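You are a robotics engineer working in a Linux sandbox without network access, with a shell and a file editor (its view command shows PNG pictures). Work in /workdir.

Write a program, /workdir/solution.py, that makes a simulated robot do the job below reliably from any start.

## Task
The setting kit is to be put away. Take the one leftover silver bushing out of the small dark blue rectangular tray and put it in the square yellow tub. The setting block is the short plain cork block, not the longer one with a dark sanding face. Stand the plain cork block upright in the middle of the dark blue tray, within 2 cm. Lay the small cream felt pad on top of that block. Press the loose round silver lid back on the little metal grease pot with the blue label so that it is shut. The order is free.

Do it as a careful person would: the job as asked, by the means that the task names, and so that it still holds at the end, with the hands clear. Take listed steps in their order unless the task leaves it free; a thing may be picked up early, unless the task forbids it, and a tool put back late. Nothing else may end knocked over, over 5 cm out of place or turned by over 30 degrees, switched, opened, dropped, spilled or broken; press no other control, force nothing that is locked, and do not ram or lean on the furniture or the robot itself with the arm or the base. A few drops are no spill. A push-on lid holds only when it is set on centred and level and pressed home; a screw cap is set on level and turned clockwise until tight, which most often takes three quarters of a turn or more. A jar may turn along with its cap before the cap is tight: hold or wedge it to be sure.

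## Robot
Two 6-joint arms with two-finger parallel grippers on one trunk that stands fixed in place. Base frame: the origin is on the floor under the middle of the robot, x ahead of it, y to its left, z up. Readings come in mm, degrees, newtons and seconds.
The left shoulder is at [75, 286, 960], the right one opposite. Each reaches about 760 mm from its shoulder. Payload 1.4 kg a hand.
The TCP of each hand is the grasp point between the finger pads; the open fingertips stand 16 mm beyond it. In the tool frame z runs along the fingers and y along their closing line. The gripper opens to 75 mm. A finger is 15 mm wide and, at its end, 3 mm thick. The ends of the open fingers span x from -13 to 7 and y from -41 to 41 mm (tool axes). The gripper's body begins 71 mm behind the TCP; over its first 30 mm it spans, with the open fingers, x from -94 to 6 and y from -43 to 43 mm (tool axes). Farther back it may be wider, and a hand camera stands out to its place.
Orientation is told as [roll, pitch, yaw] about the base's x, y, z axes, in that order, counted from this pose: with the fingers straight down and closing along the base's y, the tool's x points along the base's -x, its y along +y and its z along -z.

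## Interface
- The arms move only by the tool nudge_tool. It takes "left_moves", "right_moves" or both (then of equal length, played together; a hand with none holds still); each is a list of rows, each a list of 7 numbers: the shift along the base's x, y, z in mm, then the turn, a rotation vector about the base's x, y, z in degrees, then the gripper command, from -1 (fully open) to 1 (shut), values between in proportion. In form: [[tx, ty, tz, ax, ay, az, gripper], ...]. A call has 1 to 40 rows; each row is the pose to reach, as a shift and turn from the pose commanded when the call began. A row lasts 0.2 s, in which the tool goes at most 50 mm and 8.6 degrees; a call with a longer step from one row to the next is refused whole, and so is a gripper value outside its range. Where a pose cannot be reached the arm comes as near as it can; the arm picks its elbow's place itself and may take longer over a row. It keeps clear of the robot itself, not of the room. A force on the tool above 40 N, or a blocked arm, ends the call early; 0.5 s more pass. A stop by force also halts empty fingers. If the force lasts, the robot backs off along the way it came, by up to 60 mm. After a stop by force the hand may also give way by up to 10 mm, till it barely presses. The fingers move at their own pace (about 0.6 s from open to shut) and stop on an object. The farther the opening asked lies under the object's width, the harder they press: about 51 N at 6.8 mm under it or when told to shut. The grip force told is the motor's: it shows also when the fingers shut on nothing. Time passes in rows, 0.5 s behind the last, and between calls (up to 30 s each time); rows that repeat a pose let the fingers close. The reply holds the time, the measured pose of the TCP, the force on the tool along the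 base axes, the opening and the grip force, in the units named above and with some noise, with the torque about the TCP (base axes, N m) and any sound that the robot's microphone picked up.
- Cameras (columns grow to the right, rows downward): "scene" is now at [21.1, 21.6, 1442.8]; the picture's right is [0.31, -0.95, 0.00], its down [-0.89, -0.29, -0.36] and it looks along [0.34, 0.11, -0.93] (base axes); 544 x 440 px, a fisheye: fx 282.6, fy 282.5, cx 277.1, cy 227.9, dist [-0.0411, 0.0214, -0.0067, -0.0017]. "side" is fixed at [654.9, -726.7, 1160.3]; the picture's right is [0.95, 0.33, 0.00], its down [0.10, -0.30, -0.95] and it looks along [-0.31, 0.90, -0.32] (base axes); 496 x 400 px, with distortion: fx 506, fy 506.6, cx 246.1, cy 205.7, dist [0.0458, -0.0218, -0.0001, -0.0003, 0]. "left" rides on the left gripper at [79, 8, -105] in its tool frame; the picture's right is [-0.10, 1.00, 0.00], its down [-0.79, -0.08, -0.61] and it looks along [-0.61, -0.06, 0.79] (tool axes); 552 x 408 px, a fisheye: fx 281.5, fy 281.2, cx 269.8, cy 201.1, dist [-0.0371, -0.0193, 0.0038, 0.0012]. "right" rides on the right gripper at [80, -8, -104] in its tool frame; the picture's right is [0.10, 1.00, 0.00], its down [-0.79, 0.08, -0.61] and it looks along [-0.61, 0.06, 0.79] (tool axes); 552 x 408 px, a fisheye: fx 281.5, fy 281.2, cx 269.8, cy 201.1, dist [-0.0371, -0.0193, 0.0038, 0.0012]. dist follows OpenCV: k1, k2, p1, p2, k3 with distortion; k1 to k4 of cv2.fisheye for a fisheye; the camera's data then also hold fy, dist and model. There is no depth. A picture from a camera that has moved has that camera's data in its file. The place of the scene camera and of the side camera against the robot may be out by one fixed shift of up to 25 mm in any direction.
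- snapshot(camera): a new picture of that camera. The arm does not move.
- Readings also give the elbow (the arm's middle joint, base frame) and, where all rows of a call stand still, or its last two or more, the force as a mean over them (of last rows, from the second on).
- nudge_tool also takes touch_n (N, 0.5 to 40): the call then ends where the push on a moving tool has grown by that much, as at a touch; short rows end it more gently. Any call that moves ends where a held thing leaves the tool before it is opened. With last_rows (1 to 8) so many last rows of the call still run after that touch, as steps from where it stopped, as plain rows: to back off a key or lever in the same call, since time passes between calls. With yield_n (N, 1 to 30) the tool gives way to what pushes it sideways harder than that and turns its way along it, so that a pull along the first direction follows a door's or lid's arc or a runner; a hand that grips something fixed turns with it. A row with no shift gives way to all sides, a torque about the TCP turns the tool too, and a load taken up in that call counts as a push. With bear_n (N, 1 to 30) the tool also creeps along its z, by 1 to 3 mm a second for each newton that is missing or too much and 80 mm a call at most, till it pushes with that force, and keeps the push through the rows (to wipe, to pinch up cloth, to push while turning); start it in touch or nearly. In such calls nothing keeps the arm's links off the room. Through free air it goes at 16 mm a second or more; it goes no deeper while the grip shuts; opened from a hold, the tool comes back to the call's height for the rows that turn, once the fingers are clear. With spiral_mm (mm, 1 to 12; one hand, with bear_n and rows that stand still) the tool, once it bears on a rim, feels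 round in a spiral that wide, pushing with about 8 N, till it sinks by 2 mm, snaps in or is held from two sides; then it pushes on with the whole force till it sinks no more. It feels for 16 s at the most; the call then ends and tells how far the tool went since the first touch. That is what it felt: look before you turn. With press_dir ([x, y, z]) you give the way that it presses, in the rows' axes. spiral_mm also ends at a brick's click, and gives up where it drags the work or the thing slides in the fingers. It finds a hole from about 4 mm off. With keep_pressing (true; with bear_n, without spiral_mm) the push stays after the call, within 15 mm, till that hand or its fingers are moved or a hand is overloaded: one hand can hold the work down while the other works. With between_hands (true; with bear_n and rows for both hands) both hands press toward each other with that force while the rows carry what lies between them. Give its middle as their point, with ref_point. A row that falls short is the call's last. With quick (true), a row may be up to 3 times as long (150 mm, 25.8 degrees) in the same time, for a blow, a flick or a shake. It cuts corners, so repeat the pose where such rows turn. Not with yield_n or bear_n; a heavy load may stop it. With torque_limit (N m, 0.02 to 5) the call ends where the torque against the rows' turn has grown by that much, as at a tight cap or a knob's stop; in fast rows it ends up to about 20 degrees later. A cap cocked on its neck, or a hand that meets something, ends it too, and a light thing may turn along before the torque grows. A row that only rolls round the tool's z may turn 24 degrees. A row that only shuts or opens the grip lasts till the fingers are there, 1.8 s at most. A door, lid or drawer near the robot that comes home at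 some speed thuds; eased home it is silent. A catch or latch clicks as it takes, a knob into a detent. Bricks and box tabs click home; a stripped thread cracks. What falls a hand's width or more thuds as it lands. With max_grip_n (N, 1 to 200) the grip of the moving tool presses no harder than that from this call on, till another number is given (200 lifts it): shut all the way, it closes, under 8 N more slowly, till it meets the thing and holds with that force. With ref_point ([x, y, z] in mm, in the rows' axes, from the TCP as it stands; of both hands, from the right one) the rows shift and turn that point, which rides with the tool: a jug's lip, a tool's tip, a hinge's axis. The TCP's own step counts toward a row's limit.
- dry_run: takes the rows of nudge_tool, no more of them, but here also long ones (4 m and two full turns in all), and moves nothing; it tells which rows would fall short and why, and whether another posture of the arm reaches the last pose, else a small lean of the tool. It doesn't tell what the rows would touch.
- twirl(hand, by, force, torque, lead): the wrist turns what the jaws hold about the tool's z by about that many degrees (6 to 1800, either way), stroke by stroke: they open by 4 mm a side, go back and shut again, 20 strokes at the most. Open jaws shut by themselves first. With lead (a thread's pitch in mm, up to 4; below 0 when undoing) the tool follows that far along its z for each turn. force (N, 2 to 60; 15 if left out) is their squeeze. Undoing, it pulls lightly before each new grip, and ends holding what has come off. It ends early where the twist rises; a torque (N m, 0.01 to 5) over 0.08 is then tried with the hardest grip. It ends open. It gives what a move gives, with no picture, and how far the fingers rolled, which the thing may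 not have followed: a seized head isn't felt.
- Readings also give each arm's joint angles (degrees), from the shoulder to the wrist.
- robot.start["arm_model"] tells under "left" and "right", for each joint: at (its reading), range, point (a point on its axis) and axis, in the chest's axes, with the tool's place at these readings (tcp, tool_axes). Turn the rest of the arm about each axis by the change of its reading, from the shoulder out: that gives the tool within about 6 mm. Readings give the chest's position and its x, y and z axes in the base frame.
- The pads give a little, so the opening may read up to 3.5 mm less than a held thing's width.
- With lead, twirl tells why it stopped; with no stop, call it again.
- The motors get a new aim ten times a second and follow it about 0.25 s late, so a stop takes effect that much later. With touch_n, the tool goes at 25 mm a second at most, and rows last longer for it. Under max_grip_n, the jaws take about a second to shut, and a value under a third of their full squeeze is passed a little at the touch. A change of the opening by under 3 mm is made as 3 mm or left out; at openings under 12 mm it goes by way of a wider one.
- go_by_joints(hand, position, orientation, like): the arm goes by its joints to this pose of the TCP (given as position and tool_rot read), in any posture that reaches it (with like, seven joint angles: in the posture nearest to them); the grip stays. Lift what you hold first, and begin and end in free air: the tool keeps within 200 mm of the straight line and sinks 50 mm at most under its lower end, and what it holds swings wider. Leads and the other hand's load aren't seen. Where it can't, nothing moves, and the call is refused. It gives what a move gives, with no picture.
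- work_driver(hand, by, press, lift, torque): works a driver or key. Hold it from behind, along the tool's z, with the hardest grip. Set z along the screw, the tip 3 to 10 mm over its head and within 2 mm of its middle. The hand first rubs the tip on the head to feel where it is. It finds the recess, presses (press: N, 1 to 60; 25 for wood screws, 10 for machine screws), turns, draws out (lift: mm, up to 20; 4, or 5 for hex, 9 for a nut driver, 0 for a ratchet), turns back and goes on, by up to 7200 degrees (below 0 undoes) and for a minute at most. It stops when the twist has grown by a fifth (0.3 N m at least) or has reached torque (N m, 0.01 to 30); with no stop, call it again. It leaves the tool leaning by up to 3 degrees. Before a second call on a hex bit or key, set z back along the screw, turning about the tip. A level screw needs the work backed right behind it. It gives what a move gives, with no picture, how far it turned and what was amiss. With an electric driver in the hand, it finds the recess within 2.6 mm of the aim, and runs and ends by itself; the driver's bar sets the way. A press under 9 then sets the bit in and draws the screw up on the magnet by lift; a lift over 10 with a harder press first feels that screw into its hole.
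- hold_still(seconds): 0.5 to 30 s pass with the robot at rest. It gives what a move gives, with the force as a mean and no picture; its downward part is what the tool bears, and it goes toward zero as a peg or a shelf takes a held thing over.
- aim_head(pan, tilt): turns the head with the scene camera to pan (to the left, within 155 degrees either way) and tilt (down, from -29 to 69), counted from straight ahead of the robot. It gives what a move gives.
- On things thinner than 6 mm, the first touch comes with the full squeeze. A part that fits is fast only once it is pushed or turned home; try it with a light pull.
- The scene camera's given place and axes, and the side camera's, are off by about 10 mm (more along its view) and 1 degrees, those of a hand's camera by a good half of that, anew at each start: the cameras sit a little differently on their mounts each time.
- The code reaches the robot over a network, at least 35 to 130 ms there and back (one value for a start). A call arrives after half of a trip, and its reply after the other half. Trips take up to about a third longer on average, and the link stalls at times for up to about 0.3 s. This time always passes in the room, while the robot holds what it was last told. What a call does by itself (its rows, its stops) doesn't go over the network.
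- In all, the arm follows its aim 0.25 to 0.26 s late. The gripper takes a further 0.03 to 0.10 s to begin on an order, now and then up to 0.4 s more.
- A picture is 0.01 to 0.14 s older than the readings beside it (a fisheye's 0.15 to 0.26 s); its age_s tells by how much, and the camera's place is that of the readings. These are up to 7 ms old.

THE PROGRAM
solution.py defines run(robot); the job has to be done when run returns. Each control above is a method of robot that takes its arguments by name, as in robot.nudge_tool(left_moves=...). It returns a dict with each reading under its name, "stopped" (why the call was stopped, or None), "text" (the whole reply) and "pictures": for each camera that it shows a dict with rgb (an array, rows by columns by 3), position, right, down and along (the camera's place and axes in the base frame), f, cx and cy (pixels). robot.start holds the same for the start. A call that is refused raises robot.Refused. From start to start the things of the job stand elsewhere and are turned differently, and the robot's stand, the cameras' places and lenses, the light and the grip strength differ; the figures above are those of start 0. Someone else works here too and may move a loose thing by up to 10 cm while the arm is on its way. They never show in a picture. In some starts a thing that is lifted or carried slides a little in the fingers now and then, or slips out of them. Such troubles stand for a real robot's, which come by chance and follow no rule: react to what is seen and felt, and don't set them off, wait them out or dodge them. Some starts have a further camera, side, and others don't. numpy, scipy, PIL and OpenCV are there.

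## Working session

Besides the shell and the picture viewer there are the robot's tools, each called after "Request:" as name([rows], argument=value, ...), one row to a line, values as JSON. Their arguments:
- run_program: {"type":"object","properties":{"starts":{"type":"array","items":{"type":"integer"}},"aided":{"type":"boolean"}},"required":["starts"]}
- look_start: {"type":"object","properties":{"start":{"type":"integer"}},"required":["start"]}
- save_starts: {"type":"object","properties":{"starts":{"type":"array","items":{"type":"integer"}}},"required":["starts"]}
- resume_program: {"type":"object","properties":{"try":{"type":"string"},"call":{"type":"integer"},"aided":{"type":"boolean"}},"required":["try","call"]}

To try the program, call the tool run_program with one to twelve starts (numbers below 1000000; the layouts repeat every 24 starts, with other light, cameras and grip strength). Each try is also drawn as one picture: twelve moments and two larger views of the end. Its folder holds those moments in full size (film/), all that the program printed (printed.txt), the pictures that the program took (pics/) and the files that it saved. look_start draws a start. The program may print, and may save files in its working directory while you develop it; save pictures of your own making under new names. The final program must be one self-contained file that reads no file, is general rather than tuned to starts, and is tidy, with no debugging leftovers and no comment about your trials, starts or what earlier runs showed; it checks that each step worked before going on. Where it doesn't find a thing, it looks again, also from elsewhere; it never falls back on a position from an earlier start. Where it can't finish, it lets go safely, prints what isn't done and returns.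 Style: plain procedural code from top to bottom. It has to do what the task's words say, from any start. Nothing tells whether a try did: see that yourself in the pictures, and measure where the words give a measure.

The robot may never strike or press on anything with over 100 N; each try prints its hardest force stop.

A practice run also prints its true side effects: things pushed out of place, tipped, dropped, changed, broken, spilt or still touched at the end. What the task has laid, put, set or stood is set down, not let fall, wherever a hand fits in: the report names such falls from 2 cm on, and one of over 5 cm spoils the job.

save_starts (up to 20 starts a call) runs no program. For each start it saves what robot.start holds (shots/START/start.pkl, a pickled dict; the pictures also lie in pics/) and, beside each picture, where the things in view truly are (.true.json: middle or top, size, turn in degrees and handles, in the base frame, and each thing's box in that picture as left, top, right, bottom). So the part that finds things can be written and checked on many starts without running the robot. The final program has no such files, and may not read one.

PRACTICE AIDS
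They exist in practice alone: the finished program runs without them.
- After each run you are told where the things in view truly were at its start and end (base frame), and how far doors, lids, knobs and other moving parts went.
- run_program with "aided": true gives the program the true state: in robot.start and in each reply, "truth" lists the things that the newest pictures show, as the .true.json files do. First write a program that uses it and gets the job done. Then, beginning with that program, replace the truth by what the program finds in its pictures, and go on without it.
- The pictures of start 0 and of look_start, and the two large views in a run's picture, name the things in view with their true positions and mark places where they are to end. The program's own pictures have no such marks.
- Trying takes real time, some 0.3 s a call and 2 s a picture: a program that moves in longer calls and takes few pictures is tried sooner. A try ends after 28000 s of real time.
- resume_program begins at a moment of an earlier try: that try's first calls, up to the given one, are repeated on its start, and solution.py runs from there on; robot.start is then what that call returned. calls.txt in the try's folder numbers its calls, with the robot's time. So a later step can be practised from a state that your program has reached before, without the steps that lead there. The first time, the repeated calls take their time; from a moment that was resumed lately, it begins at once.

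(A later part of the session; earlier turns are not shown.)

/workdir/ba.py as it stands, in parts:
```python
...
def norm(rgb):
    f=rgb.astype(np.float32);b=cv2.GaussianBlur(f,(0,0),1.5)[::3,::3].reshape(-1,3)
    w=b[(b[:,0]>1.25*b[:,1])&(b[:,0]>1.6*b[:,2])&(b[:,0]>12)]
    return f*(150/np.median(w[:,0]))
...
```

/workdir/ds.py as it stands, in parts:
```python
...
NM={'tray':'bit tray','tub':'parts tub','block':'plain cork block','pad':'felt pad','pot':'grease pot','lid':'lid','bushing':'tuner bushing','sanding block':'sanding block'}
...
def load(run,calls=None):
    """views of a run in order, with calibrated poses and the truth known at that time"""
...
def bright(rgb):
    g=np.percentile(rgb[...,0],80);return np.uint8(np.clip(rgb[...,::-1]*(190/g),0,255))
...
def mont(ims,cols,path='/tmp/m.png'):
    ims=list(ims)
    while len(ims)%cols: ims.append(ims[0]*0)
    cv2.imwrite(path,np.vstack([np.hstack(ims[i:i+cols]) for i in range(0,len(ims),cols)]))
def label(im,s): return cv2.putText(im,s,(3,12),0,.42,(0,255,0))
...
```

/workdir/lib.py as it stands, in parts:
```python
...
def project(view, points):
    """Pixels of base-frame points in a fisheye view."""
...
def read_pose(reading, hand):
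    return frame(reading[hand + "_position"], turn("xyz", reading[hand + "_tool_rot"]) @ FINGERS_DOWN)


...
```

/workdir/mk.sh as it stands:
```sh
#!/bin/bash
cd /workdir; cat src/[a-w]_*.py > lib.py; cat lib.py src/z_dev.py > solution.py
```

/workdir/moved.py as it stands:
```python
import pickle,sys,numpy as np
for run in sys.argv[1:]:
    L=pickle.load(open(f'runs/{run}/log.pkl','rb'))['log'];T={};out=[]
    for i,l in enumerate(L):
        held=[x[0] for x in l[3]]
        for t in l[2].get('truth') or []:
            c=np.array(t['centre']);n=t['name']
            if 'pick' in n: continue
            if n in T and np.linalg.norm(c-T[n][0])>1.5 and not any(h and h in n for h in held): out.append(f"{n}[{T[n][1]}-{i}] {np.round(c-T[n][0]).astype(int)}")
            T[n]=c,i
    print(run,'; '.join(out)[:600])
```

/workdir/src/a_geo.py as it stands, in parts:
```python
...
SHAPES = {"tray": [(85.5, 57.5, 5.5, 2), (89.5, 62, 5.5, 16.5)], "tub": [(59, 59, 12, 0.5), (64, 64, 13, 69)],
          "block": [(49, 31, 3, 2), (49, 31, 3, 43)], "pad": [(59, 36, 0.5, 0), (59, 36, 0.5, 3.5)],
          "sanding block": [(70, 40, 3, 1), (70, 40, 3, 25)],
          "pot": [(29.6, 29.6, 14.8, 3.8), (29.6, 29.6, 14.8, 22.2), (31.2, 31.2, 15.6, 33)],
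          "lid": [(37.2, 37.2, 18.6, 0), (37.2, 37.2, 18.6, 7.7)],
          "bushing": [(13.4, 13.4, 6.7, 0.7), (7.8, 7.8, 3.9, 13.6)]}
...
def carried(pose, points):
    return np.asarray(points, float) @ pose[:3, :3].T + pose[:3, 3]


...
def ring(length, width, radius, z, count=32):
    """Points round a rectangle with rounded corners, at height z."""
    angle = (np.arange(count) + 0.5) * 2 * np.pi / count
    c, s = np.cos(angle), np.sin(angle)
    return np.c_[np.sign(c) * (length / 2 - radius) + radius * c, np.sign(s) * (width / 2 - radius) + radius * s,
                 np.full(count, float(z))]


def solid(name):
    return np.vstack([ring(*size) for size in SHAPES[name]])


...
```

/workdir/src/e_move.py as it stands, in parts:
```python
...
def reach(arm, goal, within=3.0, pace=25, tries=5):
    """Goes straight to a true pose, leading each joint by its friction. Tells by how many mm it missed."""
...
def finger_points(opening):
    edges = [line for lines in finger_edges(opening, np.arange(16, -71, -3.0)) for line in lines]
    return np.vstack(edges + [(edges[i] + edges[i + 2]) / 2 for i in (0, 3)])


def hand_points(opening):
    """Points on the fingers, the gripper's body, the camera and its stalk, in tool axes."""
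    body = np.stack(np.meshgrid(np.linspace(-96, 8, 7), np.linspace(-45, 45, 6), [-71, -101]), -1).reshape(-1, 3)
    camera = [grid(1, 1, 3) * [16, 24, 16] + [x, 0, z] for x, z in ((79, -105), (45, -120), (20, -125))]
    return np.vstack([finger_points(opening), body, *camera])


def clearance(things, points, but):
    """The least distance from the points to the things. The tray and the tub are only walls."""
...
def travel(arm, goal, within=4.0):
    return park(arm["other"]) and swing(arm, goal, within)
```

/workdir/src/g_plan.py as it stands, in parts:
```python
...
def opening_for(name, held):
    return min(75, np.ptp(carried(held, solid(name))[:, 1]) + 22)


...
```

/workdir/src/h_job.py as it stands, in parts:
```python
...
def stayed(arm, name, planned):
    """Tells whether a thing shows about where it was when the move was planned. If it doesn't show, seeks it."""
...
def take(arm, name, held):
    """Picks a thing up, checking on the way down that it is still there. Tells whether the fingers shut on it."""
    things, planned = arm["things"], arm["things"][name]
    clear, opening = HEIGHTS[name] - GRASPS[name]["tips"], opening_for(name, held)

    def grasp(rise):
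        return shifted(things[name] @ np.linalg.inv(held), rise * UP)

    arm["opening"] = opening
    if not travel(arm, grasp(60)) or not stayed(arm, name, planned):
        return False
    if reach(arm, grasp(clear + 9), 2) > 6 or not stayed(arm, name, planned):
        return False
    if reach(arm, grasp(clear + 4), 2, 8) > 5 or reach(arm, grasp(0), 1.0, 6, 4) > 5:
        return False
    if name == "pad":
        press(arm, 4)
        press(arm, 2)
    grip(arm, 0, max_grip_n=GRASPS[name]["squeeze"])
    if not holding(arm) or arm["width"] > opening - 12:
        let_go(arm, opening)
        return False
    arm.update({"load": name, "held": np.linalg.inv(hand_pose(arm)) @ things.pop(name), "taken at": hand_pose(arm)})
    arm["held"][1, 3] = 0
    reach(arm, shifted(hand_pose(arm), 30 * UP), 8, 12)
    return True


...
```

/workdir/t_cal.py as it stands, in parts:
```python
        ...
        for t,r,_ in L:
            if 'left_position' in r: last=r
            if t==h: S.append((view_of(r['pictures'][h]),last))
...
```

View /tmp/m.png

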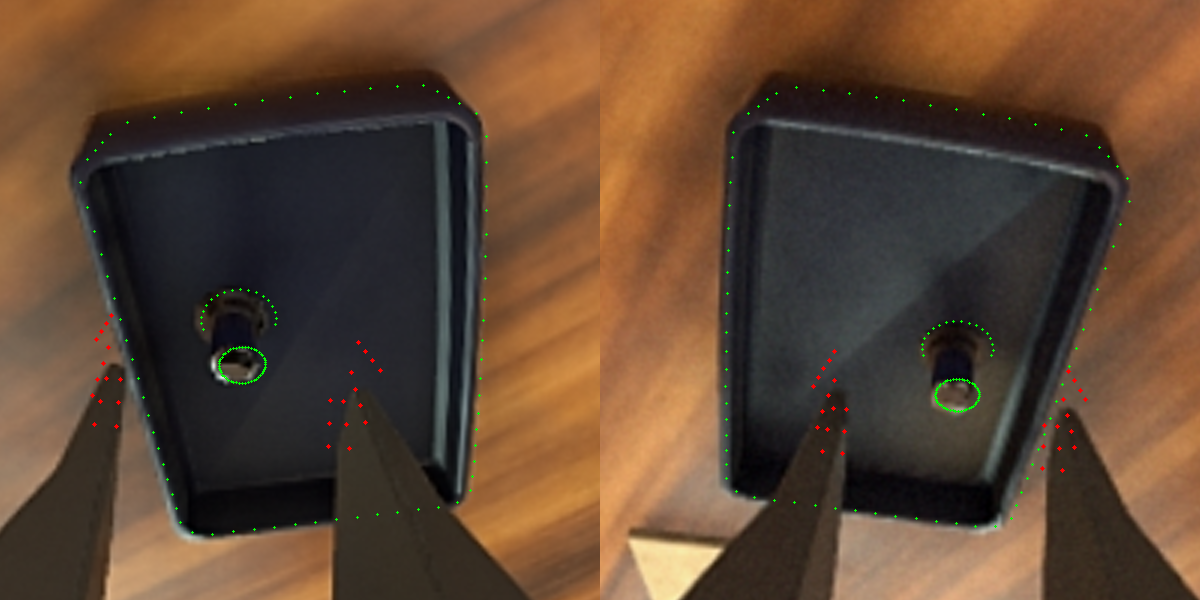

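```bash
cd /workdir; python - <<'EOF'
def sub(f,a,b):
    s=open(f).read(); assert s.count(a)==1,(f,a,s.count(a)); open(f,'w').write(s.replace(a,b))
sub('src/e_move.py','''    """Points on the fingers, the gripper's body, the camera and its stalk, in tool axes."""
''','''    """Points on the fingers and their tips' way in, the gripper's body, the camera and its stalk, in tool axes."""
    closing = np.vstack([finger_points(max(6, opening - less)) for less in (10, 20)])
''')
sub('src/e_move.py','return np.vstack([finger_points(opening), body, *camera])','return np.vstack([finger_points(opening), closing[closing[:, 2] > 6], body, *camera])')
sub('src/g_plan.py','np.ptp(carried(held, solid(name))[:, 1]) + 22','np.ptp(carried(held, ring(*SHAPES[name][-1]))[:, 1]) + 22')
sub('src/h_job.py','''    arm["opening"] = opening
    if not travel(arm, grasp(60)) or not stayed(arm, name, planned):
        return False
    if reach(arm, grasp(clear + 9), 2) > 6 or not stayed(arm, name, planned):
        return False
    if reach(arm, grasp(clear + 4), 2, 8) > 5 or reach(arm, grasp(0), 1.0, 6, 4) > 5:
''','''    def as_planned():
        return stayed(arm, name, planned) and clearance(things, carried(grasp(0), hand_points(opening)), {name}) > 1.5

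    arm["opening"] = opening
    if not travel(arm, grasp(60)) or not as_planned():
        return False
    if reach(arm, grasp(clear + 9), 2) > 6 or not as_planned():
        return False
    if reach(arm, grasp(clear + 4), 2, 8) > 5 or reach(arm, grasp(0), 1.0, 6, 4) > 4:
''')
EOF
./mk.sh; python -c "import solution"; cat t_plan.py; cat > res.py <<'EOF'
import sys,glob
for d in sorted(glob.glob(f'runs/{sys.argv[1]}_*')): print(d[5:],open(d+'/printed.txt').read()[:300].strip())
EOF
```

```text
import os,pickle,sys,time,types,numpy as np,lib
from lib import *
from t_cal import tpose,truth
np.set_printoptions(precision=1,suppress=True,linewidth=200)
def desc(arm,p):
    a=p[:3,:3]@FINGERS_DOWN
    return f"twist {wrapped(yaw_of(frame(0,a))-azimuth(arm,p[:3,3])):4.0f} lean {np.degrees(np.arccos(a[2,2])):3.0f} z {p[2,3]:.0f} spare {aim_for(arm,backed(p,885-p[2,3]))[2]:3.0f}"
for s in map(int,sys.argv[1:]):
    st=pickle.load(open(f'shots/{s}/start.pkl','rb'));T={}
    for k in range(s%24,80,24): T.update(truth(k))
    things={}
    for n in SHAPES:
        try: things[n]=tpose(T,n)
        except KeyError: print('no',n)
    things['pad']=things['pad']@upright(0,-4.5)
    rb=types.SimpleNamespace(start=st);arms=[new_arm(rb,h,things) for h in('left','right')]
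    if s==0:
        for a in arms: print([aim_for(a,frame([x,y*a['side'],z],leaning(yaw*a['side'],lean)))[2].round() for x,y,z,yaw,lean in SURVEY])
    for n in (os.environ.get('N') or 'bushing,block,pad,lid').split(','):
        t=time.time();c=plan(arms,n)
        if c is None: print(s,n,'NONE');continue
        arm,held=c;cost,spot=best_spot(arm,n,held);g=things[n]@np.linalg.inv(held)
        print(s,f'{n:8s}',f"{arm['hand']:5s}",desc(arm,g),f'op {opening_for(n,held):.0f} ->',desc(arm,spot),f'cost {cost:.1f} gap {clearance(things,carried(spot,hand_points(14)),{n}):.1f} t {time.time()-t:.1f}', f"fall {carried(spot@held,solid(n))[:,2].min()-764:.0f}" if n=='bushing' else '')
        things[n]=spot@held
        if n=='bushing': things.pop(n)
```

Request:
run_program(starts=[1014,2015,3016,4017,50018,60019,700020,800021], aided=true)

```text
start 1014: the program ran to its end; ended at 308 s after 141 calls; force stops 0; side effects: none; picture: runs/013_start1014/film.png
truly, at the start (base frame, mm): tuner bushing middle [452.0, 16.0, 775.0], turned -151.0 degrees; parts tub middle [702.0, -227.0, 795.0], turned 81.0 degrees; plain cork block middle [378.0, -207.0, 782.0], turned -65.0 degrees; bit tray middle [442.0, 8.0, 769.0], turned 147.0 degrees; felt pad middle [538.0, -236.0, 762.0], turned -55.0 degrees; grease pot middle [510.0, 101.0, 776.0], turned 54.0 degrees; lid middle [520.0, 230.0, 765.0], turned -90.0 degrees
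truly, at the end (base frame, mm): tuner bushing middle [721.0, -231.0, 771.0], turned 144.0 degrees; parts tub middle [701.0, -228.0, 795.0], turned 81.0 degrees; plain cork block middle [442.0, 8.0, 790.0], turned -114.0 degrees; bit tray middle [442.0, 8.0, 769.0], turned 147.0 degrees; felt pad middle [440.0, 9.0, 815.0], turned -19.0 degrees; grease pot middle [507.0, 103.0, 776.0], turned 54.0 degrees; lid middle [507.0, 103.0, 792.0], turned -106.0 degrees; guitar pick middle [683.0, 434.0, 761.0], turned -40.0 degrees
heard snap 52; round bushing True 60; calls 142 pictures 32 cpu 35 MB 312 snap 1

start 2015: the program ran to its end; ended at 272 s after 129 calls; force stops 0; side effects: none; picture: runs/013_start2015/film.png
truly, at the start (base frame, mm): tuner bushing middle [296.0, -52.0, 775.0], turned -112.0 degrees; parts tub middle [600.0, -256.0, 795.0], turned -174.0 degrees; plain cork block middle [409.0, -76.0, 782.0], turned -86.0 degrees; bit tray middle [293.0, -64.0, 769.0], turned -174.0 degrees; felt pad middle [450.0, -241.0, 762.0], turned -66.0 degrees; grease pot middle [297.0, 138.0, 776.0], turned -127.0 degrees; lid middle [420.0, 180.0, 765.0], turned -90.0 degrees
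truly, at the end (base frame, mm): tuner bushing middle [600.0, -256.0, 771.0], turned 164.0 degrees; parts tub middle [600.0, -256.0, 795.0], turned -174.0 degrees; plain cork block middle [292.0, -65.0, 790.0], turned -85.0 degrees; bit tray middle [293.0, -64.0, 769.0], turned -174.0 degrees; felt pad middle [292.0, -63.0, 815.0], turned 10.0 degrees; grease pot middle [297.0, 138.0, 776.0], turned -127.0 degrees; lid middle [297.0, 138.0, 792.0], turned -106.0 degrees; guitar pick middle [583.0, 384.0, 761.0], turned -40.0 degrees; guitar pick middle [598.0, 441.0, 761.0], turned -90.0 degrees; sanding block middle [620.0, -380.0, 773.0], turned -20.0 degrees; guitar pick middle [581.0, 258.0, 761.0], turned 60.0 degrees; guitar pick middle [609.0, 328.0, 761.0], turned 10.0 degrees; cross screwdriver middle [600.0, -610.0, 775.0], turned -82.0 degrees; guitar jack plug middle [680.0, 378.0, 767.0], turned 177.0 degrees
heard snap 52; calls 130 pictures 30 cpu 31 MB 309 snap 1

start 3016: the program ran to its end; ended at 746 s after 338 calls; force stops 0; side effects: grease pot tipped; grease pot was pushed out of place; picture: runs/013_start3016/film.png
truly, at the start (base frame, mm): tuner bushing middle [300.0, 27.0, 775.0], turned -164.0 degrees; parts tub middle [567.0, -163.0, 795.0], turned 152.0 degrees; plain cork block middle [348.0, -158.0, 782.0], turned -8.0 degrees; bit tray middle [289.0, 22.0, 769.0], turned 134.0 degrees; felt pad middle [416.0, -157.0, 762.0], turned 179.0 degrees; grease pot middle [512.0, 60.0, 776.0], turned -72.0 degrees; lid middle [420.0, 230.0, 765.0], turned -90.0 degrees; sanding block middle [620.0, -330.0, 773.0], turned -20.0 degrees
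truly, at the end (base frame, mm): 
truly, parts that move: amp gain knob turns from 0 (shut) to 300 (open) degrees: 90 at the start, 90 to 90 on the way, 90 at the end
put failed lid 58; put failed lid 78; put failed lid 104; round lid True 116; round pot False 145; put failed lid 145; round lid True 180; take failed bushing 262; take failed block 285; not done: the lid is not in its place at the pot
calls 339 pictures 96 cpu 75 MB 383 snap 0

start 4017: the program ran to its end; ended at 268 s after 127 calls; force stops 0; side effects: none; picture: runs/013_start4017/film.png
truly, at the start (base frame, mm): tuner bushing middle [421.0, -89.0, 775.0], turned 18.0 degrees; parts tub middle [589.0, -197.0, 795.0], turned -160.0 degrees; plain cork block middle [401.0, -308.0, 782.0], turned 25.0 degrees; bit tray middle [432.0, -83.0, 769.0], turned -44.0 degrees; felt pad middle [483.0, -246.0, 762.0], turned 97.0 degrees; grease pot middle [489.0, 129.0, 776.0], turned 95.0 degrees; lid middle [420.0, 180.0, 765.0], turned -90.0 degrees; sanding block middle [620.0, -380.0, 773.0], turned -20.0 degrees
truly, at the end (base frame, mm): tuner bushing middle [582.0, -203.0, 769.0], turned -57.0 degrees; parts tub middle [589.0, -197.0, 795.0], turned -160.0 degrees; plain cork block middle [430.0, -84.0, 790.0], turned 47.0 degrees; bit tray middle [432.0, -83.0, 769.0], turned -44.0 degrees; felt pad middle [432.0, -85.0, 815.0], turned -40.0 degrees; grease pot middle [489.0, 131.0, 776.0], turned 95.0 degrees; guitar pick middle [583.0, 384.0, 761.0], turned -40.0 degrees; guitar pick middle [598.0, 441.0, 761.0], turned -90.0 degrees; lid middle [489.0, 131.0, 792.0], turned -90.0 degrees; guitar pick middle [581.0, 258.0, 761.0], turned 60.0 degrees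; guitar pick middle [609.0, 328.0, 761.0], turned 10.0 degrees; sanding block middle [620.0, -380.0, 773.0], turned -20.0 degrees; cross screwdriver middle [600.0, -610.0, 775.0], turned -82.0 degrees; guitar jack plug middle [680.0, 378.0, 767.0], turned 177.0 degrees
heard snap 52; calls 128 pictures 30 cpu 32 MB 312 snap 1

start 50018: the program ran to its end; ended at 287 s after 136 calls; force stops 0; side effects: none; picture: runs/013_start50018/film.png
truly, at the start (base frame, mm): tuner bushing middle [382.0, -101.0, 775.0], turned 95.0 degrees; parts tub middle [580.0, -134.0, 795.0], turned 57.0 degrees; plain cork block middle [322.0, -325.0, 782.0], turned -98.0 degrees; bit tray middle [379.0, -89.0, 769.0], turned 33.0 degrees; felt pad middle [505.0, -274.0, 762.0], turned -84.0 degrees; grease pot middle [399.0, 233.0, 776.0], turned -34.0 degrees; lid middle [420.0, 180.0, 765.0], turned -90.0 degrees; guitar pick middle [581.0, 258.0, 761.0], turned 60.0 degrees; guitar pick middle [583.0, 384.0, 761.0], turned -40.0 degrees; guitar pick middle [609.0, 328.0, 761.0], turned 10.0 degrees; guitar pick middle [598.0, 441.0, 761.0], turned -90.0 degrees; sanding block middle [620.0, -380.0, 773.0], turned -20.0 degrees
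truly, at the end (base frame, mm): tuner bushing middle [579.0, -134.0, 771.0], turned 12.0 degrees; parts tub middle [580.0, -134.0, 795.0], turned 57.0 degrees; plain cork block middle [378.0, -89.0, 790.0], turned -57.0 degrees; bit tray middle [379.0, -89.0, 769.0], turned 33.0 degrees; felt pad middle [376.0, -90.0, 815.0], turned -139.0 degrees; grease pot middle [394.0, 232.0, 776.0], turned -33.0 degrees; lid middle [394.0, 232.0, 792.0], turned -75.0 degrees; guitar pick middle [583.0, 384.0, 761.0], turned -40.0 degrees; guitar pick middle [598.0, 441.0, 761.0], turned -90.0 degrees; sanding block middle [620.0, -380.0, 773.0], turned -20.0 degrees; guitar pick middle [581.0, 258.0, 761.0], turned 60.0 degrees; guitar pick middle [609.0, 328.0, 761.0], turned 10.0 degrees; cross screwdriver middle [600.0, -610.0, 775.0], turned -82.0 degrees; guitar jack plug middle [680.0, 378.0, 767.0], turned 177.0 degrees
heard snap 54; calls 137 pictures 30 cpu 29 MB 310 snap 1

start 60019: the program ran to its end; ended at 301 s after 141 calls; force stops 0; side effects: none; picture: runs/013_start60019/film.png
truly, at the start (base frame, mm): tuner bushing middle [400.0, -72.0, 775.0], turned -41.0 degrees; parts tub middle [596.0, -259.0, 795.0], turned -74.0 degrees; plain cork block middle [329.0, -159.0, 782.0], turned -21.0 degrees; bit tray middle [411.0, -78.0, 769.0], turned -103.0 degrees; felt pad middle [476.0, -247.0, 762.0], turned -52.0 degrees; grease pot middle [459.0, 26.0, 776.0], turned 162.0 degrees; lid middle [470.0, 180.0, 765.0], turned -90.0 degrees; guitar pick middle [631.0, 258.0, 761.0], turned 60.0 degrees; guitar pick middle [633.0, 384.0, 761.0], turned -40.0 degrees; guitar pick middle [659.0, 328.0, 761.0], turned 10.0 degrees
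truly, at the end (base frame, mm): tuner bushing middle [597.0, -258.0, 771.0], turned -7.0 degrees; parts tub middle [596.0, -259.0, 795.0], turned -74.0 degrees; plain cork block middle [410.0, -78.0, 790.0], turned -12.0 degrees; bit tray middle [411.0, -78.0, 769.0], turned -103.0 degrees; felt pad middle [408.0, -86.0, 815.0], turned 86.0 degrees; grease pot middle [458.0, 27.0, 776.0], turned 162.0 degrees; guitar pick middle [631.0, 258.0, 761.0], turned 60.0 degrees; sanding block middle [670.0, -380.0, 773.0], turned -20.0 degrees; guitar pick middle [659.0, 328.0, 761.0], turned 10.0 degrees; lid middle [458.0, 27.0, 792.0], turned -106.0 degrees
heard snap 53; calls 142 pictures 30 cpu 33 MB 311 snap 1

start 700020: the program ran to its end; ended at 354 s after 164 calls; force stops 0; side effects: none; picture: runs/013_start700020/film.png
truly, at the start (base frame, mm): tuner bushing middle [488.0, 22.0, 775.0], turned 105.0 degrees; parts tub middle [640.0, -116.0, 795.0], turned 164.0 degrees; plain cork block middle [421.0, -203.0, 782.0], turned 150.0 degrees; bit tray middle [483.0, 34.0, 769.0], turned 43.0 degrees; felt pad middle [505.0, -130.0, 762.0], turned -45.0 degrees; grease pot middle [363.0, 128.0, 776.0], turned 32.0 degrees; lid middle [470.0, 230.0, 765.0], turned -90.0 degrees
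truly, at the end (base frame, mm): tuner bushing middle [651.0, -132.0, 769.0], turned -165.0 degrees; parts tub middle [640.0, -116.0, 795.0], turned 164.0 degrees; plain cork block middle [484.0, 35.0, 790.0], turned 133.0 degrees; bit tray middle [484.0, 33.0, 769.0], turned 43.0 degrees; felt pad middle [481.0, 33.0, 815.0], turned 47.0 degrees; grease pot middle [364.0, 127.0, 776.0], turned 32.0 degrees; lid middle [364.0, 127.0, 792.0], turned -105.0 degrees; cross screwdriver middle [650.0, -560.0, 775.0], turned -82.0 degrees; sanding block middle [670.0, -330.0, 773.0], turned -20.0 degrees
truly, parts that move: amp gain knob turns from 0 (shut) to 300 (open) degrees: 90 at the start, 90 to 90 on the way, 90 at the end
heard snap 56; round bushing True 72; take failed bushing 76; calls 165 pictures 37 cpu 39 MB 310 snap 1

start 800021: the program ran to its end; ended at 315 s after 144 calls; force stops 0; side effects: none; picture: runs/013_start800021/film.png
truly, at the start (base frame, mm): tuner bushing middle [456.0, -10.0, 775.0], turned 142.0 degrees; parts tub middle [576.0, -235.0, 795.0], turned 99.0 degrees; plain cork block middle [337.0, -206.0, 782.0], turned 31.0 degrees; bit tray middle [445.0, -4.0, 769.0], turned 80.0 degrees; felt pad middle [476.0, -313.0, 762.0], turned -136.0 degrees; grease pot middle [415.0, 122.0, 776.0], turned 82.0 degrees; lid middle [420.0, 180.0, 765.0], turned -90.0 degrees; sanding block middle [620.0, -380.0, 773.0], turned -20.0 degrees
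truly, at the end (base frame, mm): tuner bushing middle [578.0, -235.0, 771.0], turned 165.0 degrees; parts tub middle [576.0, -235.0, 795.0], turned 99.0 degrees; plain cork block middle [444.0, -5.0, 790.0], turned -10.0 degrees; bit tray middle [445.0, -4.0, 769.0], turned 80.0 degrees; felt pad middle [445.0, -6.0, 815.0], turned -94.0 degrees; grease pot middle [355.0, 131.0, 776.0], turned 77.0 degrees; lid middle [355.0, 131.0, 792.0], turned -152.0 degrees; guitar pick middle [583.0, 384.0, 761.0], turned -40.0 degrees; guitar pick middle [598.0, 441.0, 761.0], turned -90.0 degrees; guitar pick middle [581.0, 258.0, 761.0], turned 60.0 degrees; guitar pick middle [609.0, 328.0, 761.0], turned 10.0 degrees; sanding block middle [620.0, -380.0, 773.0], turned -20.0 degrees; cross screwdriver middle [600.0, -610.0, 775.0], turned -82.0 degrees; guitar jack plug middle [680.0, 378.0, 767.0], turned 177.0 degrees
put failed lid 42; heard snap 56; round bushing True 66; calls 145 pictures 33 cpu 33 MB 310 snap 1
```

```bash
cd /workdir; awk '$1<=150' runs/013_start3016/trace.txt | grep -v "reach (1[05]" | sed -n '/TAKE lid/,$p' | cut -c1-175 | head -64; python moved.py 013_start3016
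```

```text
  26 TAKE lid left
  28    look ('lid',) ['lid'] 
  29    reach (2,) [410. 221. 795.] calls 1 err [-0.   0.3 -0.1  0.4 -0.9 -0.8] F [-0.1 -0.5  1.5] w 59.1 
  30    look ('lid',) ['lid'] 
  32    reach (2, 8) [410. 221. 790.] calls 2 err [ 0.   0.1  0.2 -0.5  0.6 -1.1] F [ 2.5 -1.3 -1.5] w 59.1 
  36    reach (1.0, 6, 4) [410. 221. 778.] calls 4 err [ 0.1  0.6 -0.1 -3.   0.9 -0.3] F [-1.2 -0.3  6.6] w 59.1 
  37    grip 0 w 36.8 err [-0.3 -2.2 -0.1  7.6 -1.7  0.6] 
  38    reach (8, 12) [418. 219. 808.] calls 1 err [-0.1  0.4 -0.1 -0.3  0.3 -0.8] F [-0.6 -0.5 -2.6] w 36.8 
  38 PUT lid
  41    reach (4.0,) [510.  47. 847.] calls 1 err [ 0.  -0.   0.   0.8 -0.2  0.7] F [-3.3  3.2  0.7] w 36.8 
  42    load [-0.  -3.3  0.  -9.  -0.3  6.2] support 0.84 shown 0.81 miss 0.23
  42    look ('pot',) ['pad', 'pot', 'tub'] {'tub': array([ -3.7, -13.5,   0. ]), 'pad': array([ -3.3, -12.4,  -0. ])}
  43    reach (2, 12) [509.  48. 822.] calls 1 err [-0.  -0.1 -0.2  0.8 -1.3  0.2] F [-0.2  0.2  1.6] w 36.8 
  44    load [ 0.  -1.  -0.  -4.7 -0.3  0.3] support 0.89 shown 0.73 miss 0.30
  44    look () ['pad', 'pot'] 
  47    reach (0.7, 4, 8) [509.  48. 813.] calls 3 err [-0.  -0.1  0.1 -0.2  0.6 -0.1] F [-4.1  1.9 -0.1] w 36.8 
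  49    reach (0.7, 3, 2) [509.  48. 808.] calls 2 err [-0.2 -0.4 -0.1  1.6 -1.3  3.2] F [-3.9  1.   2.6] w 36.8 
  50    press 3 err [-0.2 -0.3 -0.   1.4 -0.5  3.3] F [-2.   0.4  3.1] 
  51    press 6 err [-0.1 -0.1  0.1  1.3 -0.3  1.9] F [1.4 0.1 6.5] 
  52    press 9 err [ 0.   0.3  0.1  0.6 -0.1  0.9] F [-1.5  0.3  8.8] 
  53    press 12 err [ 0.2  0.8  0.   0.5 -0.3 -0.5] F [-1.2  0.8 13.2] 
  54    press 15 err [ 0.6  1.7 -0.1  0.4 -1.4 -2.5] F [-4.2  2.6 16.5] 
  55    press 18 err [ 1.2  2.9 -0.1  1.9 -2.2 -8.6] F [-0.6  1.2 19. ] 
  56    press 21 err [  1.9   4.1  -0.1   3.9  -3.1 -13.5] F [-2.8  1.4 23.1] 
  57    press 1 err [ 1.3  2.9  0.   9.3 -4.4 -6.8] F [-1.2  0.2  2.9] 
  58    reach (8, 15, 3) [518.  44. 867.] calls 1 err [ 0.2  0.4 -0.   0.2 -0.  -3.9] F [ 0.6  0.2 -2.1] w 36.8 
  58 PUT lid
  61    reach (4.0,) [509.  48. 847.] calls 2 err [ 0.1 -0.1  0.   0.1  0.4 -0.1] F [ 1.3 -1.  -1.2] w 36.8 
  62    load [ 0.  -3.3 -0.   5.6  0.1 -5.8] support 0.53 shown 0.78 miss 0.48
  62    look ('pot',) ['pad', 'pot', 'tub'] 
  63    reach (2, 12) [509.  48. 822.] calls 1 err [ 0.   0.  -0.1 -0.5 -0.6  1.2] F [ 2.6 -1.   1.1] w 36.8 
  64    load [ 0.   6.  -0.  -5.6  0.1  5.3] support 0.67 shown 0.84 miss 0.69
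  64    look () ['pad', 'pot'] 
  67    reach (0.7, 4, 8) [509.  48. 813.] calls 3 err [ 0.   0.  -0.1 -0.3 -0.4 -0.2] F [-4.4  2.9 -0.7] w 36.8 
  69    reach (0.7, 3, 2) [509.  48. 808.] calls 2 err [-0.1 -0.2  0.1  1.   0.2  1. ] F [-2.5  1.2  1.3] w 36.8 
  70    press 3 err [-0.  -0.2  0.1  0.7  0.4  0.5] F [-2.4  0.5  3.5] 
  71    press 6 err [-0.1 -0.2 -0.   1.3 -0.2 -1.4] F [ 1.2 -1.5  5.2] 
  72    press 9 err [-0.   0.1 -0.1  2.6 -1.6 -4.5] F [ 1.3 -0.3  7.4] 
  73    press 12 err [-0.   0.1 -0.2  3.9 -2.7 -7. ] F [-2.5  2.3 12.5] 
  74    press 15 err [ 0.4  0.9 -0.1  4.7 -3.1 -9.8] F [-2.8  0.9 15.6] 
  75    press 18 err [  0.9   2.1  -0.1   6.8  -5.  -16.2] F [-2.1  1.3 19.7] 
  76    press 21 err [  1.9   3.7  -0.2   8.4  -5.6 -26.6] F [-1.7  0.2 22.3] 
  77    press 1 err [  1.6   2.8  -0.1  11.   -6.3 -20. ] F [-5.8  2.2  3.1] 
  78    reach (8, 15, 3) [520.  42. 853.] calls 1 err [ 0.2  0.4  0.   0.2  0.7 -4.9] F [ 0.6  0.  -2.2] w 36.8 
  78 PUT lid
  81    reach (4.0,) [509.  48. 847.] calls 2 err [-0.   0.1  0.1  0.6  1.1 -0.3] F [-1.4  0.3 -1.9] w 36.8 
  82    load [-0.  -2.2  0.  -1.8 -0.4 -7.1] support 0.83 shown 0.66 miss 0.37
  82    look ('pot',) ['pad', 'pot', 'tub'] {'pot': array([-4.4,  2.7, -0. ])}
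  84    reach (2, 12) [504.  51. 822.] calls 2 err [ 0.  -0.1  0.1 -0.7  0.4  0.2] F [-3.4  2.   0.1] w 36.8 
  85    load [ 0.  -2.6 -0.  -3.3 -0.4 -5.5] support 0.68 shown 0.67 miss 0.35
  85    look () ['pad', 'pot'] 
  93    reach (0.7, 4, 8) [504.  51. 813.] calls 8 err [-0.2 -0.3  0.   1.1 -0.6  2.6] F [ 1.9 -1.6 10. ] w 36.8 
  95    reach (0.7, 3, 2) [504.  51. 808.] calls 2 err [-1.3 -2.2 -0.1  8.7 -4.5  8.6] F [-0.6  0.1  6.8] w 36.8 
  96    press 3 err [-1.2 -2.2 -0.1  9.  -4.6  9.8] F [ 0.7 -0.3  3.7] 
  97    press 6 err [-1.  -1.9 -0.1  8.4 -3.8  8.9] F [0.5 0.6 5.5] 
  98    press 9 err [-0.8 -1.6 -0.1  7.9 -4.1  7.7] F [-2.2  1.2  8.9] 
  99    press 12 err [-0.7 -1.3 -0.1  9.1 -4.7  5.9] F [-4.1  1.7 12.6] 
 100    press 15 err [  1.4   2.5  -0.2  -0.8   0.1 -26.8] F [-0.8 -1.1  8.6] 
 101    press 18 err [  1.8   3.4  -0.3   0.   -0.5 -29.8] F [ 0.1 -0.5 20.4] 
 102    press 21 err [  2.8   5.2  -0.3   0.4  -0.9 -31.5] F [-3.4  2.1 24.9] 
 103    press 1 err [  2.5   4.4  -0.2   2.5  -1.7 -24.5] F [-5.1  2.6  2.8] 
 104    reach (8, 15, 3) [507.  49. 849.] calls 1 err [ 0.3  0.4  0.1  0.9  0.7 -5.1] F [ 2.2 -0.2 -0.9] w 36.8 
 106    reach (4.0,) [418. 219. 808.] calls 1 err [ 0.1  0.2  0.1  0.5 -0.3 -1.5] F [ 0.1 -1.   0.8] w 36.8 
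 109    reach (1.5, 6, 3) [418. 219. 777.] calls 3 err [ 0.1 -0.1 -0.  -0.2 -1.   4.7] F [-3.4  0.7 17. ] w 36.8 
013_start3016 lid[36-37] [7 0 0]; grease pot[77-78] [-3  2  0]; grease pot[85-86] [ 2 -1  2]; grease pot[86-87] [ 2 -2  1]; grease pot[93-94] [ 2 -1  1]; grease pot[94-95] [ 2 -1  1]; grease pot[99-100] [-27  19  -5]; lid[111-112] [ 26  -8 -14]
```

```bash
cd /workdir; cat > t_seat.py <<'EOF'
import glob,re,sys
for f in sorted(sum([glob.glob(f'runs/{r}_*/trace.txt') for r in sys.argv[1:]],[])):
    t=open(f).read();i=t.index('TAKE lid');j=t.index('TAKE bushing');L=t[i:j].split('\n')
    e=lambda l:[float(x) for x in re.search(r'err \[([^\]]*)\]',l).group(1).split()]
    F=lambda l:float(re.search(r'F \[([^\]]*)\]',l).group(1).split()[2])
    g=next(k for k,l in enumerate(L) if 'grip 0' in l)
    a,b=e(L[g-1]),e(L[g])
    P=[l for l in L[g:] if 'press' in l][:8]
    s=''
    for l in P:
        s+=f" {e(l)[5]:.1f}"+('*' if 'snap' in l else '')
        if 'press 1 ' in l: break
    r=[l for l in L[g:] if 'reach (0.7, 3, 2)' in l]
    ld=[re.search(r'load \[([^\]]*)\]',l).group(1).split() for l in L[g:] if 'load [' in l and int(l[:4])<=int(P[0][:4])][-1]
    print(f[5:-10].replace('start',''),'pre',a[3:],'F',F(L[g-1]),'post',b[3:],'load',ld[1],ld[3],ld[5],'seat',e(r[0])[5] if r else None,s)
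EOF
python t_seat.py 011 012 013
```

```text
011_11 pre [-0.8, -0.1, 0.3] F 1.3 post [0.1, 0.1, 0.3] load -0.7 -3.5 3.6 seat 1.1  0.5 -2.5 -3.2 -4.3* -3.4
011_13 pre [0.1, -0.6, 0.2] F 1.7 post [-0.0, -1.0, 0.1] load -1.2 -1.6 1.9 seat -0.9  -1.9 -2.4 -3.1 -4.4* -2.8
011_14 pre [0.5, -0.2, 0.3] F 0.2 post [0.6, 0.1, 0.2] load -1.3 -2.4 3.5 seat 2.1  2.3 1.9 1.2 -4.2* -2.7
011_16 pre [-0.3, 0.0, 0.7] F 2.7 post [-0.1, -0.1, 0.5] load -1.9 -2.9 4. seat 1.9  1.6 -2.7 -4.2 -6.1* -2.8
011_17 pre [-0.1, -0.1, -0.4] F 2.3 post [0.5, -0.8, -0.2] load -1.9 -3. 3.2 seat -1.1  -2.3 -2.7 -3.1 -4.5* -3.1
011_22 pre [-0.6, -0.2, 0.7] F 2.6 post [-0.1, -0.7, 0.7] load -1.2 -1.6 0.2 seat -1.8  -2.4 -2.9 -3.8 -5.2* -3.2
011_23 pre [-0.8, 0.5, 0.3] F 3.9 post [-1.0, -0.5, -0.2] load -2.3 -3.6 5.2 seat -1.0  -1.6 -1.9 -2.2 -3.5* -2.9
012_15 pre [-0.4, -0.1, 0.8] F 3.4 post [-0.0, -0.4, 0.7] load -2.3 -3.9 4.3 seat 2.4  -1.0 -2.8 -4.1 -6.4* -2.4
012_16 pre [-1.3, 0.1, 0.3] F 5.7 post [2.5, -0.1, 0.4] load -0.6 -1.7 0.9 seat -0.4  -0.9 -2.0 -3.0 -5.4* -1.9
012_18 pre [-0.4, 0.6, 0.1] F 2.3 post [-0.6, -0.5, -0.0] load 0.4 0.2 -0.3 seat -0.6  -2.0 -2.7 -3.2 -4.6* -3.0
012_19 pre [-0.7, 0.2, 0.2] F 1.6 post [-0.6, 0.1, -0.3] load -0.7 -3.1 8.9 seat 2.3  2.4 1.5 0.9 -0.6* 1.6
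012_20 pre [0.2, 0.3, -0.0] F 3.6 post [-0.1, 0.0, -0.1] load -0.9 -2. 2.7 seat -1.1  -1.3 -2.1 -2.4 -3.7* -2.1
012_21 pre [-0.5, 0.2, 0.5] F 1.4 post [0.6, -0.1, -0.1] load -2.2 -3.2 4.7 seat -1.0  -1.9 -2.4 -2.9 -4.2* -2.7
012_24 pre [-0.7, 0.5, 0.2] F 3.0 post [0.2, 0.4, 0.3] load -3.5 -3.9 5.2 seat 1.8  1.9 -2.6 -3.1 -4.6* -2.9
012_25 pre [-0.7, 0.6, -0.2] F 1.8 post [0.4, 0.1, -0.1] load -1.1 -2.8 4. seat 2.9  2.7 -1.7 -2.6 -3.9* -2.1
013_1014 pre [-1.4, -0.6, 0.1] F 1.9 post [0.4, -0.9, 0.1] load -0.8 -3.4 2.6 seat 2.5  2.3 -3.7* -2.7
013_2015 pre [-1.1, 0.2, 0.0] F 2.9 post [0.7, 0.4, 0.2] load -2.2 -5.8 5.2 seat -0.7  -2.2 -2.6 -2.6 -3.7* -3.2
013_3016 pre [-3.0, 0.9, -0.3] F 6.6 post [7.6, -1.7, 0.6] load -1. -4.7 0.3 seat 3.2  3.3 1.9 0.9 -0.5 -2.5 -8.6 -13.5 -6.8
013_4017 pre [-0.4, 0.4, -0.0] F 0.4 post [1.6, 0.3, 0.1] load -1.6 -3.3 3.8 seat 2.1  2.0 1.5 0.4 -4.6* -2.9
013_50018 pre [-0.4, 0.9, 0.4] F 3.2 post [0.4, 0.3, 0.2] load -1.8 -3.2 2.9 seat 1.7  2.3 1.6 -3.9* -2.8
013_60019 pre [-0.4, -0.1, 0.3] F 2.0 post [-0.7, -0.3, -0.1] load -1.2 -2.6 3.4 seat -0.7  -1.2 -2.1 -2.6 -4.2* -2.3
013_700020 pre [-0.5, 0.4, 0.5] F 1.3 post [-0.3, 0.6, -0.1] load -0.6 -2.2 4.5 seat 2.8  2.9 -1.5 -2.7* -2.3
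013_800021 pre [-1.0, 0.1, 0.1] F 1.9 post [1.1, -0.5, 0.1] load -2.5 -5. 7. seat -1.3  -1.2 -1.5 -1.8 -2.9* -2.0
```

```bash
cd /workdir; cat > t_inhand.py <<'EOF'
import sys
from ds import *
ims=[]
for run,k in (('013_start3016',0),('013_start3016',1),('013_start3016',2),('013_start3016',3),('012_start19',0),('012_start19',1),('013_start2015',0),('013_start2015',1),('011_start13',0),('011_start13',1),('011_start13',2),('011_start13',3)):
    D=pickle.load(open(f'runs/{run}/log.pkl','rb'))
    c=sorted(v['call'] for h in D['views'].values() for v in h['views'] if v['load']=='lid')[k]
    v=load(run,[c])[0];local=dict(v,pose=v['mount'])
    im=cv2.resize(bright(v['rgb']),None,fx=2.5,fy=2.5,interpolation=cv2.INTER_CUBIC)
    for r in SHAPES['lid']:
        for p in project(local,carried(v['held'],ring(*r,40))): cv2.circle(im,(int(p[0]*2.5+.75),int(p[1]*2.5+.75)),1,(0,255,0),-1)
    x,y=(project(local,v['held'][:3,3])*2.5).astype(int)
    ims.append(label(im[y-150:y+130,x-140:x+140].copy(),f'{run[9:]} {c}'))
mont(ims,4)
EOF
OMP_NUM_THREADS=1 python t_inhand.py
```

```text
(no output)
```

View /tmp/m.png

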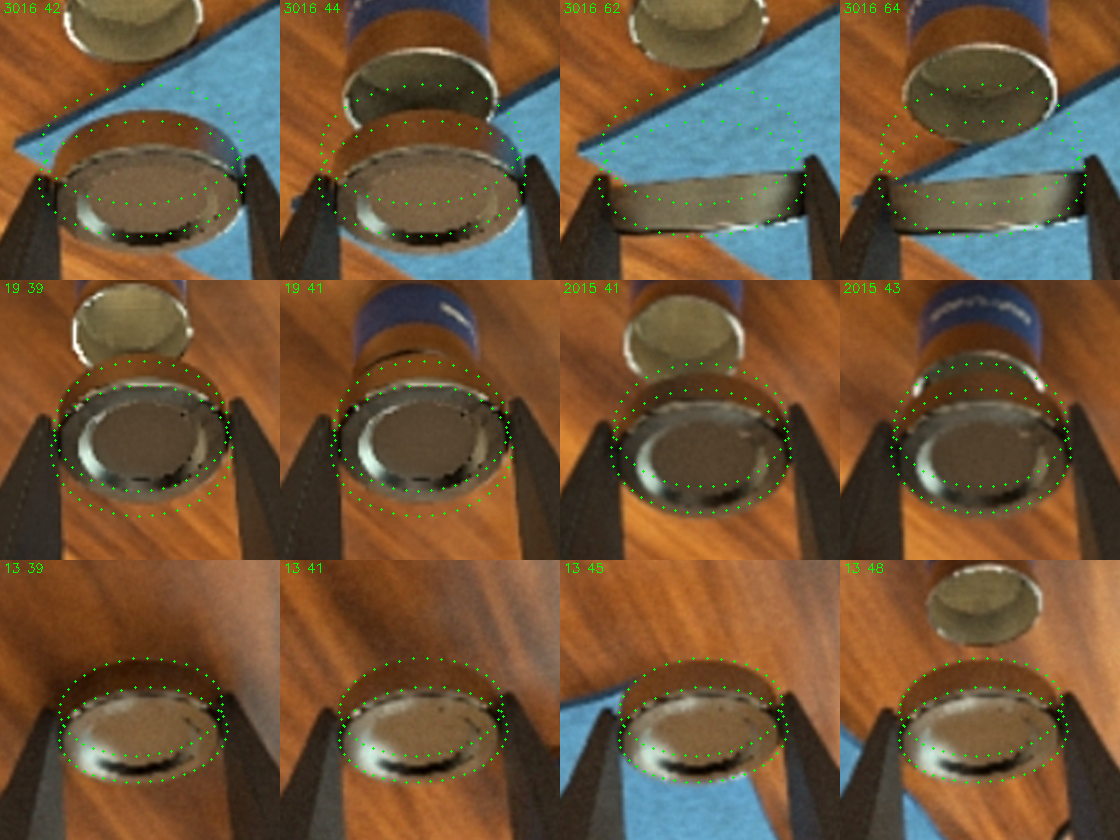

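```bash
cd /workdir; cat > t_slide.py <<'EOF'
import sys
from ds import *
for d in sorted(sum([glob.glob(f'runs/{r}_*/log.pkl') for r in sys.argv[1:]],[])):
    L=pickle.load(open(d,'rb'))['log'];prev={};out=[];tilts={}
    for i,l in enumerate(L):
        if 'left_position' not in l[2]: continue
        for h,(load,held,op) in zip(('left','right'),l[3]):
            if not load: prev.pop(h,None);continue
            t=[t for t in l[2].get('truth') or [] if t['name']==NM[load]]
            if not t: continue
            tool=read_pose(l[2],h);c=carried(np.linalg.inv(tool),t[0]['centre']);tilt=t[0]['tilt']
            tilts[load]=max(tilts.get(load,0),tilt)
            if h in prev:
                c0,tool0,t0,i0=prev[h]
                if abs(c[2]-c0[2])>2.8 or abs(tilt-t0)>4: out.append(f"{load}[{i0}-{i}] {(c-c0).round().astype(int)} move {np.linalg.norm(tool[:3,3]-tool0[:3,3]):.0f} tilt {t0}>{tilt}")
            prev[h]=c,tool,tilt,i
    print(d[5:-8].replace('start',''),list(tilts.values()),'; '.join(out)[:330])
EOF
OMP_NUM_THREADS=1 python t_slide.py 010 011 012 013
```

```text
010_10 [11, 1, 2, 0] bushing[40-41] [-2 -1  0] move 278 tilt 1>10; bushing[53-55] [ 5  0 19] move 0 tilt 10>0; block[76-77] [ 9 -1 -4] move 93 tilt 1>1
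010_12 [102, 1, 2, 1] bushing[42-43] [11  7 -2] move 198 tilt 1>9; bushing[56-58] [ 18 -16  22] move 0 tilt 10>102; pad[112-113] [23 -1 -4] move 102 tilt 2>1
010_3 [102, 1, 1] bushing[40-41] [-1 -3 -2] move 278 tilt 1>10; bushing[51-53] [19 -4 17] move 1 tilt 9>102
010_4 [102, 1, 1, 1] bushing[38-39] [  6  -1 -11] move 338 tilt 1>20; bushing[46-48] [17 -8 26] move 0 tilt 21>102; pad[95-96] [ 7 13 -3] move 210 tilt 1>0
010_5 [11, 3, 1, 1] bushing[42-43] [ 0  1 -1] move 254 tilt 1>10; bushing[51-53] [ 6  0 21] move 1 tilt 11>0; block[72-73] [1 0 6] move 20 tilt 0>2
010_7 [102, 1, 1] bushing[41-42] [2 6 0] move 208 tilt 1>15; bushing[50-52] [27  5 16] move 1 tilt 15>102
010_8 [6, 1, 0] bushing[42-43] [ 2 -1 -4] move 276 tilt 0>5; bushing[51-53] [ 2 -1 21] move 1 tilt 4>0
010_9 [15, 1, 7] bushing[42-43] [-2 -2 -3] move 193 tilt 1>15; bushing[49-51] [ 6  3 21] move 1 tilt 15>0; lid[130-131] [0 0 0] move 2 tilt 0>7; lid[132-133] [2 1 3] move 4 tilt 5>5; lid[133-135] [3 0 1] move 0 tilt 5>0
011_11 [1, 102, 1, 1] bushing[81-82] [-9  2  1] move 240 tilt 0>5; bushing[90-92] [-3  1 24] move 4 tilt 5>102
011_13 [1, 16, 1, 1] bushing[84-85] [ 1  2 -3] move 114 tilt 2>14; bushing[96-98] [ 1  0 18] move 4 tilt 14>15
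011_14 [1, 102, 1, 1] bushing[76-77] [-2  1  0] move 276 tilt 4>20; bushing[84-86] [ 10 -22  12] move 3 tilt 19>102
011_16 [1, 102, 1] lid[58-60] [-5  0 -3] move 6 tilt 0>0; bushing[89-91] [-5 -2 27] move 0 tilt 5>102
011_17 [1, 102, 0, 2] bushing[83-85] [-7  6 26] move 1 tilt 5>102
011_22 [1, 102, 2, 2] bushing[71-72] [6 7 1] move 284 tilt 1>25; bushing[84-86] [ 16 -18  23] move 0 tilt 25>102; block[101-102] [-3 -8  3] move 356 tilt 1>2
011_23 [1, 1, 1, 1] bushing[78-79] [-11  -1   3] move 368 tilt 1>1; bushing[89-91] [ 6  0 15] move 2 tilt 1>0
012_15 [1, 19, 2, 1] lid[56-57] [ 2 -1  4] move 4 tilt 1>1; bushing[73-74] [ 2 -7 -5] move 305 tilt 2>18; block[93-94] [-4  7  8] move 273 tilt 1>2
012_16 [1, 6, 4, 2] block[100-101] [ 1 -7  5] move 190 tilt 0>4
012_18 [1, 15, 1, 1] bushing[73-74] [2 7 0] move 224 tilt 0>15; pad[130-131] [ 3 -1 -3] move 282 tilt 1>0
012_19 [1, 11, 1, 1] lid[36-37] [2 3 4] move 154 tilt 1>1; bushing[68-69] [ 5  6 -1] move 275 tilt 0>11
012_20 [1, 5, 1, 1] bushing[71-72] [-2  0 -2] move 136 tilt 0>5
012_21 [0, 21, 1, 1] bushing[66-67] [1 5 1] move 269 tilt 0>20
012_24 [1, 15, 1, 2] bushing[82-83] [1 1 0] move 234 tilt 1>14
012_25 [1, 15, 0, 1] bushing[76-77] [-2  4  3] move 236 tilt 1>15
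013_1014 [1, 30, 1, 1] bushing[74-75] [-1 -2 -5] move 317 tilt 0>30
013_2015 [1, 0, 1, 1] bushing[68-69] [-11  -2   3] move 366 tilt 0>0
013_3016 [180] lid[54-55] [-2  0 -2] move 7 tilt 2>26; lid[55-56] [-3  0 -4] move 6 tilt 26>34; lid[56-57] [ 6 -1  6] move 9 tilt 34>37; lid[74-75] [ 0  1 -2] move 7 tilt 37>54; lid[75-76] [-1 -1 -4] move 11 tilt 54>84; lid[76-77] [6 0 5] move 7 tilt 84>84; lid[100-101] [ 0  0 -3] move 3 tilt 81>82; lid[102-103] [5 0 6] move 8 tilt 84>84; lid[
013_4017 [1, 16, 0, 1] bushing[66-67] [-3 -1 -3] move 195 tilt 1>16
013_50018 [1, 16, 0, 1] bushing[70-71] [-4 -2  4] move 199 tilt 0>15; pad[124-125] [  6 -14  -3] move 238 tilt 1>1
013_60019 [1, 10, 1, 3] bushing[69-70] [5 6 0] move 275 tilt 0>10
013_700020 [1, 11, 1, 2] bushing[92-93] [11  6 -1] move 200 tilt 0>10; pad[148-149] [18 -3 -3] move 162 tilt 2>1
013_800021 [1, 11, 1, 2] bushing[79-80] [-1  0 -1] move 254 tilt 1>10; block[103-104] [ 2 -1  4] move 232 tilt 0>1
```

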